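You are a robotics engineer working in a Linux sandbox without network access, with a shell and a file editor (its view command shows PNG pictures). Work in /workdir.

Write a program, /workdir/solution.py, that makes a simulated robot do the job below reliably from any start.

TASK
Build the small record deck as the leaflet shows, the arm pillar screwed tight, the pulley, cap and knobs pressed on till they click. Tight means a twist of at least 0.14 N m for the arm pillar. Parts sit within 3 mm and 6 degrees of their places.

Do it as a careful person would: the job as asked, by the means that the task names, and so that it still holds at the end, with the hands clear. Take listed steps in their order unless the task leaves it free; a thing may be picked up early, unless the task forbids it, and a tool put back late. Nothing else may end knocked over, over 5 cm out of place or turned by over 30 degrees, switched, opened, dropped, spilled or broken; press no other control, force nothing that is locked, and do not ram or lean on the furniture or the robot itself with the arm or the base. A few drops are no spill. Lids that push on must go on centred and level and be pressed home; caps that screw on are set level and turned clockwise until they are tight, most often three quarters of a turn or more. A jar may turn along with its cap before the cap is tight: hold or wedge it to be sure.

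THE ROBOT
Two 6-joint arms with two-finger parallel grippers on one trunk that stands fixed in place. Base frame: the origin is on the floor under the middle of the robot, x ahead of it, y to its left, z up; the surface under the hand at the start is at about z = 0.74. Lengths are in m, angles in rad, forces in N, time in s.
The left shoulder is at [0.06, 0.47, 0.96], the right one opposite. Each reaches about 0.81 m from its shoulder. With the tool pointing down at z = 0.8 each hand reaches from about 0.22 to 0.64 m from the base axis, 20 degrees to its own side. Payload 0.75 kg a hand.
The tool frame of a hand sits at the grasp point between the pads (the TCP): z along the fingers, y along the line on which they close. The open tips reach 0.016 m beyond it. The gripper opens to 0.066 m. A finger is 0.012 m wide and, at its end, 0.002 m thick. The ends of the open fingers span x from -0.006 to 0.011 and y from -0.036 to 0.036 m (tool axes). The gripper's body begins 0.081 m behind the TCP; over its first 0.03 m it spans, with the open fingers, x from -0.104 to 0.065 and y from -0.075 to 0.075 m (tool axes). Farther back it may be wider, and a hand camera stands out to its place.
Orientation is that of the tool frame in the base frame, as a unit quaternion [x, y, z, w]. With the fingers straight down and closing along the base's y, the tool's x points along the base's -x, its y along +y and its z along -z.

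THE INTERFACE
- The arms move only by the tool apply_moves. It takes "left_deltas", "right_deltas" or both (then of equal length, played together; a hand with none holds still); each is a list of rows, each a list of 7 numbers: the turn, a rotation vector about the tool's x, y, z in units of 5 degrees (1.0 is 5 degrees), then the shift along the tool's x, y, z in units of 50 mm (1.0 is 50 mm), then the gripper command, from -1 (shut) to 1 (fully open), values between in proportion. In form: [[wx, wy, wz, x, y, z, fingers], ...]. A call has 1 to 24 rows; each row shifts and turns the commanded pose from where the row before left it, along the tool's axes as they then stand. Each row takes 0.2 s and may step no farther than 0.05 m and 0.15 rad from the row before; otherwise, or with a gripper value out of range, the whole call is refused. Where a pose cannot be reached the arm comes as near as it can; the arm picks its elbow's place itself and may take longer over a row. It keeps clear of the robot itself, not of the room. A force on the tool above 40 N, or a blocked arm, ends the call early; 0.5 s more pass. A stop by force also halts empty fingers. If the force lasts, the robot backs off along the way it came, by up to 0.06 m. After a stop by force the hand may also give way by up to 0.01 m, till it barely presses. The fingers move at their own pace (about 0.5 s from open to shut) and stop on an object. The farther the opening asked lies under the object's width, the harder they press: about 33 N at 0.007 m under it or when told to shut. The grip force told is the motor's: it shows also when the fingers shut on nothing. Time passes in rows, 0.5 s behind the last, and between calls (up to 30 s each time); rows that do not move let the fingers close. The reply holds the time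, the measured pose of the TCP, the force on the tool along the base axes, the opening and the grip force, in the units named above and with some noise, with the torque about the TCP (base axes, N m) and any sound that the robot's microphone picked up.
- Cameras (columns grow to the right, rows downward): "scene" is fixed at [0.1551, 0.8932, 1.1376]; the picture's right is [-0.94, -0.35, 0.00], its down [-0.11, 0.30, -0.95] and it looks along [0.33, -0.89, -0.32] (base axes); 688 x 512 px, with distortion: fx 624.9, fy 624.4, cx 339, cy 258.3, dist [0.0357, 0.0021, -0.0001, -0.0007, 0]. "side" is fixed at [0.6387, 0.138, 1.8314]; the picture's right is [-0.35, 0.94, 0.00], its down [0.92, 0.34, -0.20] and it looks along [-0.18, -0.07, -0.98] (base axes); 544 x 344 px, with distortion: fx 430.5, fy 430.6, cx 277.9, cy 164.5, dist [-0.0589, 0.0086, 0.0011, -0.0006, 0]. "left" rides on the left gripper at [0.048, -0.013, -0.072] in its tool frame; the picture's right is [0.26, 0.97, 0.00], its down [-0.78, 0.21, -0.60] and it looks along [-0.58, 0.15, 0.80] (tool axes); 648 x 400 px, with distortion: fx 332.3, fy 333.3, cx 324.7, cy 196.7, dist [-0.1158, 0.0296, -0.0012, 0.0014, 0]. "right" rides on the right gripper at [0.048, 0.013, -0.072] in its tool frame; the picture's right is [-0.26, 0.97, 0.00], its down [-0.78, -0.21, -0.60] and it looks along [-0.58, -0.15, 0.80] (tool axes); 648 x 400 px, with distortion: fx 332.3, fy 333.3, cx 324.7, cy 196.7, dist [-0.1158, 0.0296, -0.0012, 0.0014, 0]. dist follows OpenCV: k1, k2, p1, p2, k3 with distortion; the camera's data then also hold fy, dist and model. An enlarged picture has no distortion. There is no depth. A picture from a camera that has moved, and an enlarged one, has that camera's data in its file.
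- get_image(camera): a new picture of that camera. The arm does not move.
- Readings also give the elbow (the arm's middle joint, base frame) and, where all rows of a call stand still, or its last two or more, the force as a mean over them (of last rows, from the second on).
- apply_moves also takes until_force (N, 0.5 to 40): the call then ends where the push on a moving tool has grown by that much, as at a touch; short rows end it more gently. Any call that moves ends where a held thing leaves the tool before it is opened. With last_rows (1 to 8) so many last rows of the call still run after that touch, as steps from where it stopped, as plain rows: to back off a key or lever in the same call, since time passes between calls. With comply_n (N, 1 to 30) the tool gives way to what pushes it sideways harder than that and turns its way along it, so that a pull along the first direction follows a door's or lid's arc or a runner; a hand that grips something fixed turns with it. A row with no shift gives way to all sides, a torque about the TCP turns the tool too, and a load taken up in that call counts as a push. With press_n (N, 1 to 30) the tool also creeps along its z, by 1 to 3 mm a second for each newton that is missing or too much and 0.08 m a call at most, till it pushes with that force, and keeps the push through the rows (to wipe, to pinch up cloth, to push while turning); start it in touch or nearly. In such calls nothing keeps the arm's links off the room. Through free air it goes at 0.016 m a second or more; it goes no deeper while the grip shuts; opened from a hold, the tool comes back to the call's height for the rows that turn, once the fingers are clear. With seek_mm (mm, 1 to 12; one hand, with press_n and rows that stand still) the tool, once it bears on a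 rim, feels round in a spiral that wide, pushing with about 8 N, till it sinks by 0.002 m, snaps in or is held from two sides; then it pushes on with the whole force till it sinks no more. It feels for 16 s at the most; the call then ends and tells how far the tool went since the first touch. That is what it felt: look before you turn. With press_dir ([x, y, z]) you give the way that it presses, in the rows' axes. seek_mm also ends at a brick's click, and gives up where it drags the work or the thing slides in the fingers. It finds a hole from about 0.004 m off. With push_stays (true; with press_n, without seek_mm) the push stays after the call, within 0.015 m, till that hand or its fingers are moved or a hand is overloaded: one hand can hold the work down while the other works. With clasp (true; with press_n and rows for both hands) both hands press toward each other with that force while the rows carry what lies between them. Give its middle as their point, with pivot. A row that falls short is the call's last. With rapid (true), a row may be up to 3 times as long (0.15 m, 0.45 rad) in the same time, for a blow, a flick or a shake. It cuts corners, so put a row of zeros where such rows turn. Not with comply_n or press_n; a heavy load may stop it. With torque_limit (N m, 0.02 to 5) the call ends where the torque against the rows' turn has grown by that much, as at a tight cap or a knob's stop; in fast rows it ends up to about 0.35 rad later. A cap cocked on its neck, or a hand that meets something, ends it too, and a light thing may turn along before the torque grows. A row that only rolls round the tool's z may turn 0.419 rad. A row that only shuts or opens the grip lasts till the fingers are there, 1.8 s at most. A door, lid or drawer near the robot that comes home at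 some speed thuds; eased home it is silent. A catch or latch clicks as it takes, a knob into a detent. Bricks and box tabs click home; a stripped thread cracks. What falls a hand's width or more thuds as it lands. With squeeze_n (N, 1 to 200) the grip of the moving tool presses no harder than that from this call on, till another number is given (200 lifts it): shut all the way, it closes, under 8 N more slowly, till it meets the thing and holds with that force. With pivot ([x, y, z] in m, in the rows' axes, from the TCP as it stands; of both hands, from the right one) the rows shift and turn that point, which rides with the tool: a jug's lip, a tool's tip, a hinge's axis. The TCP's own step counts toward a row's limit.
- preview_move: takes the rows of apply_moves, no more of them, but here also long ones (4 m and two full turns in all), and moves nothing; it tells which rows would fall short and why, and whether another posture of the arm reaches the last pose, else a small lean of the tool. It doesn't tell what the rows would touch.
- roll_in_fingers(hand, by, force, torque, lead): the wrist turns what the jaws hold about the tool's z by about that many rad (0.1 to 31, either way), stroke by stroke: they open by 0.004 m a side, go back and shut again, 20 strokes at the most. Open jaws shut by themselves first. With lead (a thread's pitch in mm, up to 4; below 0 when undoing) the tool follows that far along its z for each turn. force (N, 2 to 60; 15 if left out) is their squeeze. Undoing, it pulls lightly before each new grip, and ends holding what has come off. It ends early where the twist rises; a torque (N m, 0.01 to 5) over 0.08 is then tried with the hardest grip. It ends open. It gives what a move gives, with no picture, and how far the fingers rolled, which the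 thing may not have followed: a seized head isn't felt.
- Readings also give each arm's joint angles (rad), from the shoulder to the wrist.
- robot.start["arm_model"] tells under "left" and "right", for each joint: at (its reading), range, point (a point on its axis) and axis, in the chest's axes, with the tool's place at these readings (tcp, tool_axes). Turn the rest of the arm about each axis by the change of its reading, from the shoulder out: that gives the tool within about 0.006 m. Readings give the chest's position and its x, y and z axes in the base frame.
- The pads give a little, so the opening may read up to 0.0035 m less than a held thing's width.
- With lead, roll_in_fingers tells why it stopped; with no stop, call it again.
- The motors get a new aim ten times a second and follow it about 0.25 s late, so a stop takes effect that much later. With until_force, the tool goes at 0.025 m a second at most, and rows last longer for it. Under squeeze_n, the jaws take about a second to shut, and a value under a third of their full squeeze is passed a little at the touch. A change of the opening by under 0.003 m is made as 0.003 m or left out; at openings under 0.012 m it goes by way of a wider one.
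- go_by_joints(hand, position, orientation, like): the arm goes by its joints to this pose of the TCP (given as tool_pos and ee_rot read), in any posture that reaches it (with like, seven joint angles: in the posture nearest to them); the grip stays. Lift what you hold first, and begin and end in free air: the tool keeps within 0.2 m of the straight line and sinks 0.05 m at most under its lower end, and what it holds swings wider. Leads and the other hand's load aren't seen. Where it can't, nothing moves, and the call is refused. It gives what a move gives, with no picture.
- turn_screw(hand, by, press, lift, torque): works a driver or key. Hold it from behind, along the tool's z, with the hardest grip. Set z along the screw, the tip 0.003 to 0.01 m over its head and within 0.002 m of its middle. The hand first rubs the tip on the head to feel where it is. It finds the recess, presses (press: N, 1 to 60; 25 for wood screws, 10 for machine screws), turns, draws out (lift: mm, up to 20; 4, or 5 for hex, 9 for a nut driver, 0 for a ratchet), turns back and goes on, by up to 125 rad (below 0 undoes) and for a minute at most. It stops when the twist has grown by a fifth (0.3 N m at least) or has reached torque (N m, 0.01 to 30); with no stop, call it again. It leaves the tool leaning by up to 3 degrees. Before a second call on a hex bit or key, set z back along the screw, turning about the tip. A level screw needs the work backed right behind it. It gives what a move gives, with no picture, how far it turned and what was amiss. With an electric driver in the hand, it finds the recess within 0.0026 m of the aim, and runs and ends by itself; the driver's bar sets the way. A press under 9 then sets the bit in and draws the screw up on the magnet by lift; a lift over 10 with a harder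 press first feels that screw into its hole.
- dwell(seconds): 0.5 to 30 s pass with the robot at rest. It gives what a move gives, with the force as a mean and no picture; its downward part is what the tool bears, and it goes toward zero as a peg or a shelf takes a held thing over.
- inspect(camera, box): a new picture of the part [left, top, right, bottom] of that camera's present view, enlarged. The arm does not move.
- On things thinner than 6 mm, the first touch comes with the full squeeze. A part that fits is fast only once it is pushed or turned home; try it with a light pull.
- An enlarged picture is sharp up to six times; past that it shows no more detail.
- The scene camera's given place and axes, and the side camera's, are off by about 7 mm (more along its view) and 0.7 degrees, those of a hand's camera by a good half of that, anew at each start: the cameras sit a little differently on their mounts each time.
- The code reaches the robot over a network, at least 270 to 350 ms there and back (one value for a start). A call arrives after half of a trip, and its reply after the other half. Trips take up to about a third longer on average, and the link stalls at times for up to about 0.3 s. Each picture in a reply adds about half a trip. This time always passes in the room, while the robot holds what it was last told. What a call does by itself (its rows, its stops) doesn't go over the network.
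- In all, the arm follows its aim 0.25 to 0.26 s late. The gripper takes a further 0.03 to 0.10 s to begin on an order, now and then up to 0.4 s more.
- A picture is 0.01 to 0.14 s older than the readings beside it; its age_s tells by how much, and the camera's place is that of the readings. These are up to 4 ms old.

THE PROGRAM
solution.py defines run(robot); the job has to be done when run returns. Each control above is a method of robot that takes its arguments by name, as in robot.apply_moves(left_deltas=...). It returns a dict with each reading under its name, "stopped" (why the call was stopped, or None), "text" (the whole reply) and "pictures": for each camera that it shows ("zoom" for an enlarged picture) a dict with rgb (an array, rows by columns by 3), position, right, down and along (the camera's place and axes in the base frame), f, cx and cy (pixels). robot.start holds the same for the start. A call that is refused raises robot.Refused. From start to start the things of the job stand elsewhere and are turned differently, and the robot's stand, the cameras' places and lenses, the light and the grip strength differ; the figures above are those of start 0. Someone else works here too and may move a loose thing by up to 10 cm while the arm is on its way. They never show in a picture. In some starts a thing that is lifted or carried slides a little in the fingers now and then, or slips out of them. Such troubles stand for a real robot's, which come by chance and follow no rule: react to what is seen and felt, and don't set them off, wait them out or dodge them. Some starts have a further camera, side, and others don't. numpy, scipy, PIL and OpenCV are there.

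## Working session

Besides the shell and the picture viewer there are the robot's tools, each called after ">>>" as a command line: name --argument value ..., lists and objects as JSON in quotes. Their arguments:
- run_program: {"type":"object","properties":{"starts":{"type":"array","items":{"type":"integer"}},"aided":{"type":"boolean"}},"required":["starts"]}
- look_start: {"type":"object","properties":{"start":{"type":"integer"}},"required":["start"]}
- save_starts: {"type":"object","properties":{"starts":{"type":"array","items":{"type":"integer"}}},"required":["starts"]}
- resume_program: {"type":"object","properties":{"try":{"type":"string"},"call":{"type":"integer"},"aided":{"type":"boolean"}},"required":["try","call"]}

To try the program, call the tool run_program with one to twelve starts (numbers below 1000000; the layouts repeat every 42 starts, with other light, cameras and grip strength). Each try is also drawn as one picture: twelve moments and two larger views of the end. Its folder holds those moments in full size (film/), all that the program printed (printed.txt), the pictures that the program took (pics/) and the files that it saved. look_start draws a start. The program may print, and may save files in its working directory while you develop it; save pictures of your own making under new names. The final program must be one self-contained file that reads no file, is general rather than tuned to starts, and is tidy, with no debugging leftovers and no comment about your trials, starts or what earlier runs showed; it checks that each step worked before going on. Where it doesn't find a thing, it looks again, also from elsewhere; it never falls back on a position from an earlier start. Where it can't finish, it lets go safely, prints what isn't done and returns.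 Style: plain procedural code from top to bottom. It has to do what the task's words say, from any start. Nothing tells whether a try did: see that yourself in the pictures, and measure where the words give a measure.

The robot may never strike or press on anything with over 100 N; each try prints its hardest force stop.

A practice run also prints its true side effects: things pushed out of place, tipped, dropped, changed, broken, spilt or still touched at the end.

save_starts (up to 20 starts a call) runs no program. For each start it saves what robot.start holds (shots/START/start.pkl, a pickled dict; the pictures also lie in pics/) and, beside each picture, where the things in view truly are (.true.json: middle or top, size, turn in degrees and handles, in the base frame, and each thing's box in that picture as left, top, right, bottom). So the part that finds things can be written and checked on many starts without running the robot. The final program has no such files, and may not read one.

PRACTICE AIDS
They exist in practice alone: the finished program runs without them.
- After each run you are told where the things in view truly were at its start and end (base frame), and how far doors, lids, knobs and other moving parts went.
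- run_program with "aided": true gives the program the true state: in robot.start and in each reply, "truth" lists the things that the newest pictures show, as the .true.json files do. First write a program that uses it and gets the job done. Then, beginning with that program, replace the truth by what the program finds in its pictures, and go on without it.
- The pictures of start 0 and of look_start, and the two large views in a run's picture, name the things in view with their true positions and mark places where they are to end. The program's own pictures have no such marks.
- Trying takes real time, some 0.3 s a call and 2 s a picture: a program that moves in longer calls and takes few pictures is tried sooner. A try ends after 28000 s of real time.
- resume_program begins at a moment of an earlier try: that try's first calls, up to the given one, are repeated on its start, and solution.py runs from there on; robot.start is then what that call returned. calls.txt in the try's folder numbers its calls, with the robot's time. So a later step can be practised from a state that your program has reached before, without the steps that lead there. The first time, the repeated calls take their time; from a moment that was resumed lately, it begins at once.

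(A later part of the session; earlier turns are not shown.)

View /workdir/runs/054_start352490/film.png

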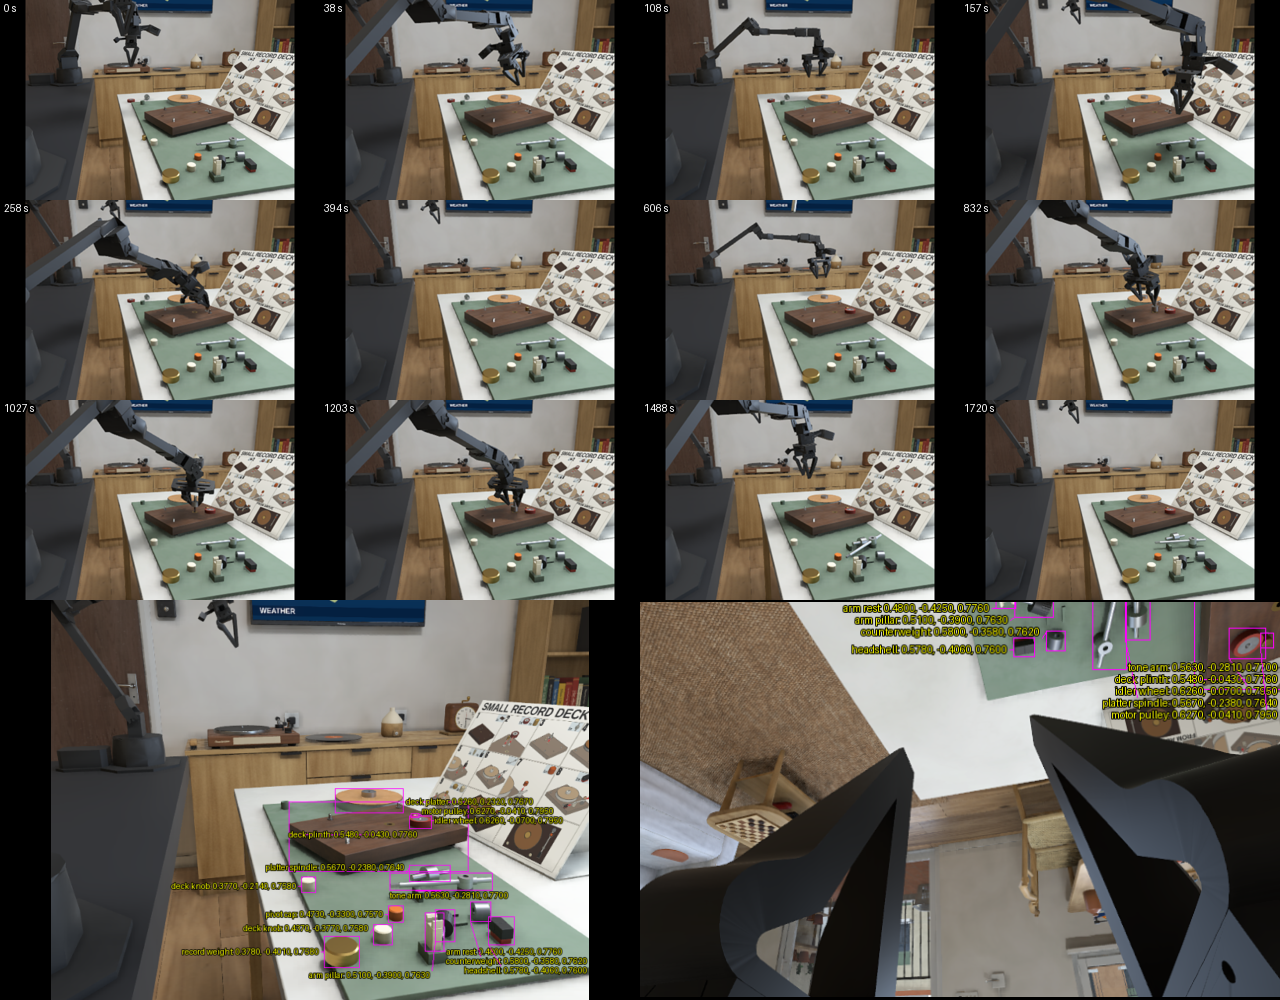

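```bash
cd /workdir && cat > tmp/ends54.txt <<'E'
813805 deck plinth middle [0.48, -0.06, 0.776], turned -12.0 degrees; idler wheel middle [0.426, 0.001, 0.795], turned 61.0 degrees; platter spindle middle [0.457, -0.047, 0.799], turned 118.0 degrees; deck platter middle [0.457, -0.047, 0.807], turned -17.0 degrees; record weight middle [0.457, -0.047, 0.832], turned -51.0 degrees; arm rest middle [0.578, -0.101, 0.798], turned 168.0 degrees; tone arm middle [0.586, -0.064, 0.818], turned -13.0 degrees; counterweight middle [0.6, -0.003, 0.818], turned -13.0 degrees; headshell middle [0.568, -0.142, 0.814], turned -11.0 degrees; motor pulley middle [0.411, -0.023, 0.795], turned 140.0 degrees; arm pillar middle [0.594, -0.028, 0.811], turned 97.0 degrees; pivot cap middle [0.594, -0.028, 0.833], turned -95.0 degrees; deck knob middle [0.35, -0.11, 0.796], turned 65.0 degrees; deck knob middle [0.519, -0.15, 0.796], turned -163.0 degrees
888105 deck plinth middle [0.462, -0.042, 0.776], turned -91.0 degrees; idler wheel middle [0.512, 0.023, 0.795], turned -41.0 degrees; platter spindle middle [0.471, -0.017, 0.799], turned -81.0 degrees; deck platter middle [0.471, -0.017, 0.807], turned -151.0 degrees; record weight middle [0.471, -0.017, 0.832], turned 70.0 degrees; arm rest middle [0.439, -0.146, 0.798], turned -91.0 degrees; tone arm middle [0.477, -0.147, 0.818], turned -90.0 degrees; counterweight middle [0.54, -0.148, 0.818], turned 89.0 degrees; headshell middle [0.399, -0.147, 0.814], turned -90.0 degrees; motor pulley middle [0.486, 0.033, 0.795], turned 105.0 degrees; arm pillar middle [0.515, -0.148, 0.811], turned -115.0 degrees; pivot cap middle [0.515, -0.148, 0.833], turned -147.0 degrees; deck knob middle [0.39, 0.077, 0.796], turned -27.0 degrees; deck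 knob middle [0.381, -0.096, 0.796], turned 147.0 degrees
128782 deck plinth middle [0.463, -0.025, 0.776], turned -2.0 degrees; idler wheel middle [0.399, 0.026, 0.795], turned 72.0 degrees; platter spindle middle [0.438, -0.016, 0.799], turned -13.0 degrees; deck platter middle [0.438, -0.016, 0.807], turned -7.0 degrees; record weight middle [0.438, -0.016, 0.832], turned -52.0 degrees; arm rest middle [0.567, -0.05, 0.798], turned -2.0 degrees; tone arm middle [0.568, -0.011, 0.818], turned -2.0 degrees; counterweight middle [0.57, 0.051, 0.818], turned -2.0 degrees; headshell middle [0.566, -0.092, 0.814], turned -2.0 degrees; motor pulley middle [0.388, 0.0, 0.795], turned -104.0 degrees; arm pillar middle [0.57, 0.025, 0.811], turned 112.0 degrees; pivot cap middle [0.57, 0.025, 0.833], turned -4.0 degrees; deck knob middle [0.515, -0.108, 0.796], turned 0.0 degrees; deck knob middle [0.343, -0.095, 0.796], turned 167.0 degrees
232625 deck plinth middle [0.463, 0.008, 0.776], turned -91.0 degrees; idler wheel middle [0.513, 0.073, 0.795], turned -176.0 degrees; platter spindle middle [0.471, 0.033, 0.799], turned -110.0 degrees; deck platter middle [0.472, 0.033, 0.807], turned -159.0 degrees; record weight middle [0.471, 0.034, 0.832], turned -30.0 degrees; arm rest middle [0.44, -0.096, 0.798], turned -91.0 degrees; tone arm middle [0.478, -0.097, 0.818], turned -91.0 degrees; counterweight middle [0.54, -0.098, 0.818], turned 89.0 degrees; headshell middle [0.4, -0.096, 0.814], turned -92.0 degrees; motor pulley middle [0.486, 0.083, 0.795], turned 17.0 degrees; arm pillar middle [0.515, -0.098, 0.811], turned -115.0 degrees; pivot cap middle [0.515, -0.098, 0.834], turned -141.0 degrees; deck knob middle [0.391, 0.127, 0.796], turned -96.0 degrees; deck knob middle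 [0.381, -0.046, 0.796], turned 99.0 degrees
305447 deck plinth middle [0.485, -0.154, 0.776], turned -19.0 degrees; platter spindle middle [0.464, -0.138, 0.799], turned -99.0 degrees; deck platter middle [0.463, -0.138, 0.807], turned -10.0 degrees; record weight middle [0.464, -0.138, 0.832], turned 8.0 degrees; arm rest middle [0.577, -0.207, 0.798], turned -20.0 degrees; tone arm middle [0.589, -0.172, 0.818], turned -20.0 degrees; counterweight middle [0.61, -0.113, 0.818], turned 161.0 degrees; headshell middle [0.563, -0.245, 0.814], turned -20.0 degrees; motor pulley middle [0.421, -0.109, 0.795], turned -174.0 degrees; arm pillar middle [0.602, -0.137, 0.811], turned 166.0 degrees; pivot cap middle [0.602, -0.137, 0.833], turned 176.0 degrees; deck knob middle [0.35, -0.187, 0.796], turned -13.0 degrees; deck knob middle [0.511, -0.248, 0.796], turned -173.0 degrees
416092 deck plinth middle [0.459, -0.037, 0.776], turned -90.0 degrees; idler wheel middle [0.508, 0.029, 0.795], turned 62.0 degrees; platter spindle middle [0.467, -0.012, 0.799], turned -52.0 degrees; deck platter middle [0.467, -0.012, 0.807], turned 53.0 degrees; record weight middle [0.467, -0.012, 0.832], turned -35.0 degrees; arm rest middle [0.439, -0.142, 0.798], turned -90.0 degrees; tone arm middle [0.477, -0.142, 0.818], turned -89.0 degrees; counterweight middle [0.539, -0.141, 0.818], turned 91.0 degrees; headshell middle [0.399, -0.143, 0.814], turned -90.0 degrees; arm pillar middle [0.514, -0.142, 0.811], turned 46.0 degrees; pivot cap middle [0.514, -0.142, 0.833], turned 172.0 degrees; deck knob middle [0.384, 0.08, 0.796], turned -147.0 degrees; deck knob middle [0.379, -0.093, 0.796], turned -62.0 degrees
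618306 deck plinth middle [0.464, -0.035, 0.776], turned -168.0 degrees; idler wheel middle [0.539, -0.069, 0.795], turned -74.0 degrees; deck platter middle [0.49, -0.038, 0.807], turned 123.0 degrees; record weight middle [0.491, -0.037, 0.832], turned -129.0 degrees; arm rest middle [0.358, -0.038, 0.798], turned 12.0 degrees; tone arm middle [0.366, -0.074, 0.818], turned -169.0 degrees; counterweight middle [0.378, -0.135, 0.818], turned -169.0 degrees; headshell middle [0.352, 0.002, 0.814], turned -171.0 degrees; motor pulley middle [0.542, -0.04, 0.795], turned -146.0 degrees; arm pillar middle [0.373, -0.111, 0.811], turned -71.0 degrees; pivot cap middle [0.373, -0.111, 0.833], turned 20.0 degrees; deck knob middle [0.563, 0.063, 0.796], turned -49.0 degrees; deck knob middle [0.392, 0.031, 0.796], turned 117.0 degrees
858695 deck plinth middle [0.463, -0.042, 0.776], turned -91.0 degrees; idler wheel middle [0.513, 0.023, 0.795], turned -19.0 degrees; platter spindle middle [0.472, -0.017, 0.799], turned 133.0 degrees; deck platter middle [0.471, -0.017, 0.807], turned -74.0 degrees; record weight middle [0.471, -0.017, 0.832], turned -3.0 degrees; arm rest middle [0.441, -0.147, 0.798], turned -90.0 degrees; tone arm middle [0.479, -0.148, 0.818], turned -90.0 degrees; counterweight middle [0.541, -0.148, 0.818], turned -91.0 degrees; headshell middle [0.401, -0.147, 0.814], turned -91.0 degrees; motor pulley middle [0.486, 0.033, 0.795], turned 93.0 degrees; arm pillar middle [0.516, -0.148, 0.811], turned -92.0 degrees; pivot cap middle [0.516, -0.148, 0.833], turned -156.0 degrees; deck knob middle [0.39, 0.077, 0.796], turned 96.0 degrees; deck knob middle [0.382, -0.096, 0.796], turned 137.0 degrees
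670439 deck plinth middle [0.405, -0.045, 0.776], turned -99.0 degrees; idler wheel middle [0.464, 0.013, 0.795], turned -83.0 degrees; platter spindle middle [0.417, -0.021, 0.799], turned -119.0 degrees; deck platter middle [0.417, -0.022, 0.807], turned 73.0 degrees; record weight middle [0.417, -0.022, 0.832], turned 61.0 degrees; arm rest middle [0.369, -0.145, 0.798], turned -99.0 degrees; tone arm middle [0.406, -0.151, 0.818], turned -99.0 degrees; counterweight middle [0.468, -0.161, 0.818], turned -99.0 degrees; headshell middle [0.329, -0.139, 0.814], turned -99.0 degrees; arm pillar middle [0.443, -0.157, 0.811], turned -99.0 degrees; pivot cap middle [0.443, -0.157, 0.833], turned 33.0 degrees; deck knob middle [0.35, 0.083, 0.796], turned 14.0 degrees; deck knob middle [0.317, -0.087, 0.796], turned 51.0 degrees
E
python3 exp/ends.py tmp/ends54.txt; python3 -c "print(352490%42)"; wc -l src/*
```

```text
813805 worst 2.3 mm (headshell) turn 1 high: [] unlisted: []
888105 worst 1.4 mm (headshell) turn 1 high: [] unlisted: []
128782 worst 2.1 mm (headshell) turn 0 high: [] unlisted: []
232625 worst 1.3 mm (record weight) turn 1 high: [('pivot cap', np.float64(1.0))] unlisted: []
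305447 worst 1.4 mm (headshell) turn 1 high: [] unlisted: ['idler wheel']
416092 worst 1.1 mm (counterweight) turn 1 high: [] unlisted: ['motor pulley']
618306 worst 3.4 mm (headshell) turn 3 high: [] unlisted: ['platter spindle']
858695 worst 1.1 mm (headshell) turn 1 high: [] unlisted: []
670439 worst 1.1 mm (idler wheel) turn 0 high: [] unlisted: ['motor pulley']
26
    93 src/a_geometry.py
   183 src/b_shapes.py
   230 src/c_vision.py
   111 src/d_arms.py
    97 src/e_room.py
   304 src/f_motion.py
   332 src/g_looking.py
   128 src/h_parts.py
   161 src/i_planning.py
   228 src/j_finding.py
   443 src/k_handling.py
   122 src/l_fastening.py
   128 src/m_room.py
   194 src/n_job.py
    70 src/y_dev.py
  2824 total
```

```bash
cd /workdir && head -5 runs/054_start352490/calls.txt; awk 'NR>=290 && NR<=480' runs/054_start352490/calls.txt | cut -c1-110; ls runs/054_start352490/pics | grep png | head -3
```

```text
1 4.9 s apply_moves
2 8.7 s apply_moves
3 9.1 s get_image
4 17.5 s apply_moves
5 17.9 s get_image
290 652.9 s apply_moves
291 654.4 s apply_moves
292 655.9 s apply_moves
293 657.4 s apply_moves
294 660.3 s apply_moves
295 663.0 s apply_moves
296 663.4 s get_image
297 664.0 s inspect
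298 668.1 s apply_moves
299 668.4 s get_image
300 669.1 s inspect
301 672.5 s apply_moves
302 672.9 s inspect
303 675.5 s apply_moves
304 677.6 s apply_moves
305 679.0 s apply_moves
306 680.5 s apply_moves
307 682.0 s apply_moves
308 683.4 s apply_moves
309 684.9 s apply_moves
310 686.4 s apply_moves
311 687.9 s apply_moves
312 690.8 s apply_moves
313 693.3 s apply_moves
314 693.7 s get_image
315 694.9 s inspect
316 698.2 s apply_moves
317 698.6 s inspect
318 701.3 s apply_moves
319 702.6 s apply_moves
320 704.8 s apply_moves
321 706.1 s apply_moves
322 707.4 s apply_moves
323 708.9 s apply_moves
324 710.4 s apply_moves
325 711.9 s apply_moves
326 713.4 s apply_moves
327 714.9 s apply_moves
328 716.3 s apply_moves
329 719.3 s apply_moves
330 721.7 s apply_moves
331 722.1 s get_image
332 723.1 s inspect
333 726.4 s apply_moves
334 726.8 s inspect
335 729.4 s apply_moves
336 731.5 s apply_moves
337 732.8 s apply_moves
338 734.0 s apply_moves
339 735.8 s apply_moves
340 737.9 s apply_moves
341 740.3 s apply_moves
342 740.7 s inspect
343 747.8 s apply_moves
344 751.0 s apply_moves
345 756.2 s apply_moves
346 756.6 s get_image
347 760.4 s apply_moves
348 760.8 s get_image
349 763.5 s apply_moves
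350 763.8 s get_image
351 768.5 s apply_moves
352 768.9 s get_image
353 772.1 s apply_moves
354 772.5 s get_image
355 776.5 s apply_moves
356 776.9 s get_image
357 780.3 s apply_moves
358 780.7 s get_image
359 784.9 s apply_moves
360 790.6 s apply_moves
361 793.3 s apply_moves
362 793.7 s inspect
363 794.9 s get_image
364 797.2 s apply_moves
365 797.6 s get_image
366 799.6 s apply_moves
367 800.9 s apply_moves
368 802.2 s apply_moves
369 803.5 s apply_moves
370 804.8 s apply_moves
371 806.1 s apply_moves
372 807.4 s apply_moves
373 808.7 s apply_moves
374 810.0 s apply_moves
375 811.3 s apply_moves
376 812.6 s apply_moves
377 813.9 s apply_moves
378 815.2 s apply_moves
379 816.5 s apply_moves
380 817.8 s apply_moves
381 819.1 s apply_moves
382 820.6 s apply_moves
383 822.1 s apply_moves
384 823.5 s apply_moves
385 825.0 s apply_moves
386 826.5 s apply_moves
387 829.4 s apply_moves
388 831.9 s apply_moves
389 832.3 s get_image
390 833.0 s inspect
391 835.9 s apply_moves
392 836.5 s get_image
393 837.2 s inspect
394 840.7 s apply_moves
395 841.1 s inspect
396 843.8 s apply_moves
397 845.1 s apply_moves
398 847.2 s apply_moves
399 848.5 s apply_moves
400 850.0 s apply_moves
401 852.3 s apply_moves
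402 854.8 s apply_moves
403 855.1 s inspect
404 861.9 s apply_moves
405 865.0 s apply_moves
406 870.3 s apply_moves
407 870.7 s get_image
408 874.6 s apply_moves
409 875.0 s get_image
410 877.6 s apply_moves
411 878.0 s get_image
412 882.5 s apply_moves
413 882.9 s get_image
414 886.3 s apply_moves
415 886.7 s get_image
416 890.6 s apply_moves
417 891.0 s get_image
418 894.7 s apply_moves
419 895.0 s get_image
420 899.3 s apply_moves
421 905.0 s apply_moves
422 907.7 s apply_moves
423 908.1 s inspect
424 909.2 s get_image
425 911.8 s apply_moves
426 912.2 s get_image
427 914.1 s apply_moves
428 915.4 s apply_moves
429 916.7 s apply_moves
430 918.0 s apply_moves
431 919.4 s apply_moves
432 920.6 s apply_moves
433 921.9 s apply_moves
434 923.3 s apply_moves
435 924.6 s apply_moves
436 925.9 s apply_moves
437 927.4 s apply_moves
438 928.9 s apply_moves
439 930.4 s apply_moves
440 931.9 s apply_moves
441 933.3 s apply_moves
442 936.2 s apply_moves
443 938.7 s apply_moves
444 939.0 s get_image
445 939.7 s inspect
446 942.9 s apply_moves
447 943.3 s get_image
448 944.0 s inspect
449 947.1 s apply_moves
450 947.5 s inspect
451 950.2 s apply_moves
452 951.5 s apply_moves
453 953.7 s apply_moves
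454 955.0 s apply_moves
455 956.3 s apply_moves
456 957.6 s apply_moves
457 959.1 s apply_moves
458 961.2 s apply_moves
459 963.7 s apply_moves
460 964.1 s inspect
461 971.0 s apply_moves
462 974.3 s apply_moves
463 979.7 s apply_moves
464 980.1 s get_image
465 983.7 s apply_moves
466 984.2 s get_image
467 986.9 s apply_moves
468 987.2 s get_image
469 991.9 s apply_moves
470 992.3 s get_image
471 996.0 s apply_moves
472 996.4 s get_image
473 1000.3 s apply_moves
474 1000.7 s get_image
475 1004.6 s apply_moves
476 1004.9 s get_image
477 1009.2 s apply_moves
478 1015.1 s apply_moves
479 1017.8 s apply_moves
480 1018.1 s inspect
000_left.png
000_right.png
000_scene.png
```

```bash
cd /workdir; ls runs/054_start352490/pics | grep png | tr '\n' ' ' | cut -c1-4200; grep -c "get_image\|inspect" runs/054_start352490/calls.txt; grep "get_image\|inspect" runs/054_start352490/calls.txt | awk '{printf "%d:%s(%d) ", NR, $1, $2}' | cut -c1-2200
```

```text
000_left.png 000_right.png 000_scene.png 000_side.png 004_scene.png 007_right.png 009_right.png 012_right.png 015_right.png 017_right.png 020_right.png 023_right.png 028_left.png 030_left.png 033_left.png 035_left.png 038_left.png 040_left.png 043_left.png 046_left.png 048_left.png 051_left.png 053_left.png 056_left.png 058_left.png 061_left.png 063_left.png 066_left.png 068_left.png 070_left.png 075_right.png 077_right.png 079_right.png 082_right.png 084_right.png 086_right.png 089_right.png 091_right.png 093_right.png 096_right.png 098_right.png 101_zoom.png 103_zoom.png 106_zoom.png 113_zoom.png 116_zoom.png 117_right.png 119_right.png 133_right.png 134_zoom.png 151_right.png 152_zoom.png 156_zoom.png 158_zoom.png 161_zoom.png 169_zoom.png 172_zoom.png 179_zoom.png 181_zoom.png 186_zoom.png 196_zoom.png 198_zoom.png 199_right.png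 201_right.png 223_right.png 224_zoom.png 228_zoom.png 230_zoom.png 232_zoom.png 241_zoom.png 244_zoom.png 245_left.png 247_left.png 269_right.png 270_zoom.png 272_right.png 273_zoom.png 275_right.png 276_zoom.png 278_right.png 279_zoom.png 281_zoom.png 289_zoom.png 293_left.png 295_left.png 297_left.png 299_left.png 302_left.png 304_left.png 306_left.png 310_zoom.png 311_right.png 313_right.png 336_right.png 337_zoom.png 339_right.png 340_zoom.png 343_zoom.png 355_right.png 356_zoom.png 358_zoom.png 373_right.png 374_zoom.png 376_zoom.png 384_zoom.png 389_left.png 391_left.png 393_left.png 395_left.png 397_left.png 399_left.png 401_left.png 406_zoom.png 407_right.png 409_right.png 433_right.png 435_zoom.png 437_right.png 438_zoom.png 440_zoom.png 448_zoom.png 452_left.png 454_left.png 457_left.png 459_left.png 461_left.png 463_left.png 465_left.png 469_zoom.png 470_right.png 472_right.png 491_right.png 492_zoom.png 494_right.png 495_zoom.png 497_zoom.png 507_zoom.png 512_left.png 514_left.png 516_left.png 518_left.png 520_left.png 522_left.png 524_left.png 528_zoom.png 529_right.png 531_right.png 553_right.png 554_zoom.png 556_right.png 557_zoom.png 559_right.png 560_zoom.png 562_right.png 563_zoom.png 565_right.png 566_zoom.png 568_right.png 569_zoom.png 572_zoom.png 582_zoom.png 586_left.png 588_left.png 590_left.png 592_left.png 594_left.png 596_left.png 599_left.png 603_zoom.png 604_right.png 606_right.png 628_right.png 629_zoom.png 631_right.png 632_zoom.png 634_zoom.png 644_zoom.png 648_left.png 650_left.png 652_left.png 654_left.png 656_left.png 658_left.png 660_left.png 665_zoom.png 666_right.png 668_right.png 685_right.png 686_zoom.png 688_right.png 689_zoom.png 692_zoom.png 705_zoom.png 710_left.png 712_left.png 714_left.png 716_left.png 718_left.png 720_left.png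 722_left.png 726_zoom.png 727_right.png 729_right.png 754_right.png 755_zoom.png 757_right.png 758_zoom.png 760_right.png 761_zoom.png 763_right.png 764_zoom.png 767_zoom.png 775_zoom.png 782_right.png 784_right.png 786_right.png 788_right.png 790_right.png 792_right.png 794_right.png 797_left.png 799_left.png 801_left.png 803_left.png 806_right.png 808_right.png 810_right.png 812_right.png 814_right.png 817_zoom.png 819_zoom.png 821_zoom.png 834_right.png 836_right.png 838_right.png 840_right.png 842_right.png 844_right.png 846_right.png 849_left.png 851_left.png 853_left.png 855_left.png 859_zoom.png 861_zoom.png 863_zoom.png 
242
1:3(9) 2:5(17) 3:7(21) 4:9(25) 5:11(31) 6:13(35) 7:15(38) 8:17(43) 9:20(61) 10:22(65) 11:24(68) 12:26(71) 13:28(75) 14:30(80) 15:32(86) 16:34(102) 17:36(105) 18:38(108) 19:40(113) 20:42(116) 21:44(120) 22:46(123) 23:48(127) 24:50(130) 25:52(134) 26:54(137) 27:57(145) 28:59(149) 29:61(152) 30:63(157) 31:65(160) 32:67(164) 33:69(168) 34:71(172) 35:73(175) 36:75(180) 37:77(185) 38:79(220) 39:81(225) 40:83(232) 41:90(244) 42:92(250) 43:93(251) 44:95(253) 45:107(273) 46:108(273) 47:124(300) 48:125(300) 49:128(311) 50:130(316) 51:132(349) 52:140(364) 53:142(369) 54:149(383) 55:151(387) 56:155(402) 57:164(418) 58:166(423) 59:167(424) 60:169(427) 61:190(458) 62:191(458) 63:194(469) 64:196(474) 65:198(482) 66:206(496) 67:209(505) 68:210(506) 69:212(508) 70:232(545) 71:233(545) 72:235(549) 73:236(550) 74:238(554) 75:239(554) 76:241(557) 77:242(558) 78:244(562) 79:251(574) 80:255(590) 81:257(593) 82:259(597) 83:261(602) 84:263(606) 85:265(610) 86:267(614) 87:271(627) 88:272(628) 89:274(631) 90:296(663) 91:297(664) 92:299(668) 93:300(669) 94:302(672) 95:314(693) 96:315(694) 97:317(698) 98:331(722) 99:332(723) 100:334(726) 101:342(740) 102:346(756) 103:348(760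) 104:350(763) 105:352(768) 106:354(772) 107:356(776) 108:358(780) 109:362(793) 110:363(794) 111:365(797) 112:389(832) 113:390(833) 114:392(836) 115:393(837) 116:395(841) 117:403(855) 118:407(870) 119:409(875) 120:411(878) 121:413(882) 122:415(886) 123:417(891) 124:419(895) 125:423(908) 126:424(909) 127:426(912) 128:444(939) 129:445(939) 130:447(943) 131:448(944) 132:450(947) 133:460(964) 134:464(980) 135:466(984) 136:468(987) 137:470(992) 138:472(996) 139:474(1000) 140:476(1004) 141:480(1018) 142:481(1019) 143:483(1022) 144:504(1053) 145:505(1053) 146:507(1057) 147:508(1058) 148:510(1064) 149:511(1064) 150:513(1069) 151:514(1069) 152:516(1073) 153:517(1074) 154:519(1079) 155:520(1080) 156:522(1085) 157:532(1101) 158:536(1117) 159:538(1121) 160:540(1125) 161:542(1130) 162:544(1134) 163:546(1138) 164:548(1142) 165:552(1155) 166:553(1156) 167:555(1159) 168:577(1192) 169:578(1192) 170:580(1196) 171:581(1197) 172:583(1200) 173:592(1216) 174:596(1232) 175:598(1235) 176:600(1239) 177:602(1244) 178:604(1248) 179:606(1252) 180:
```

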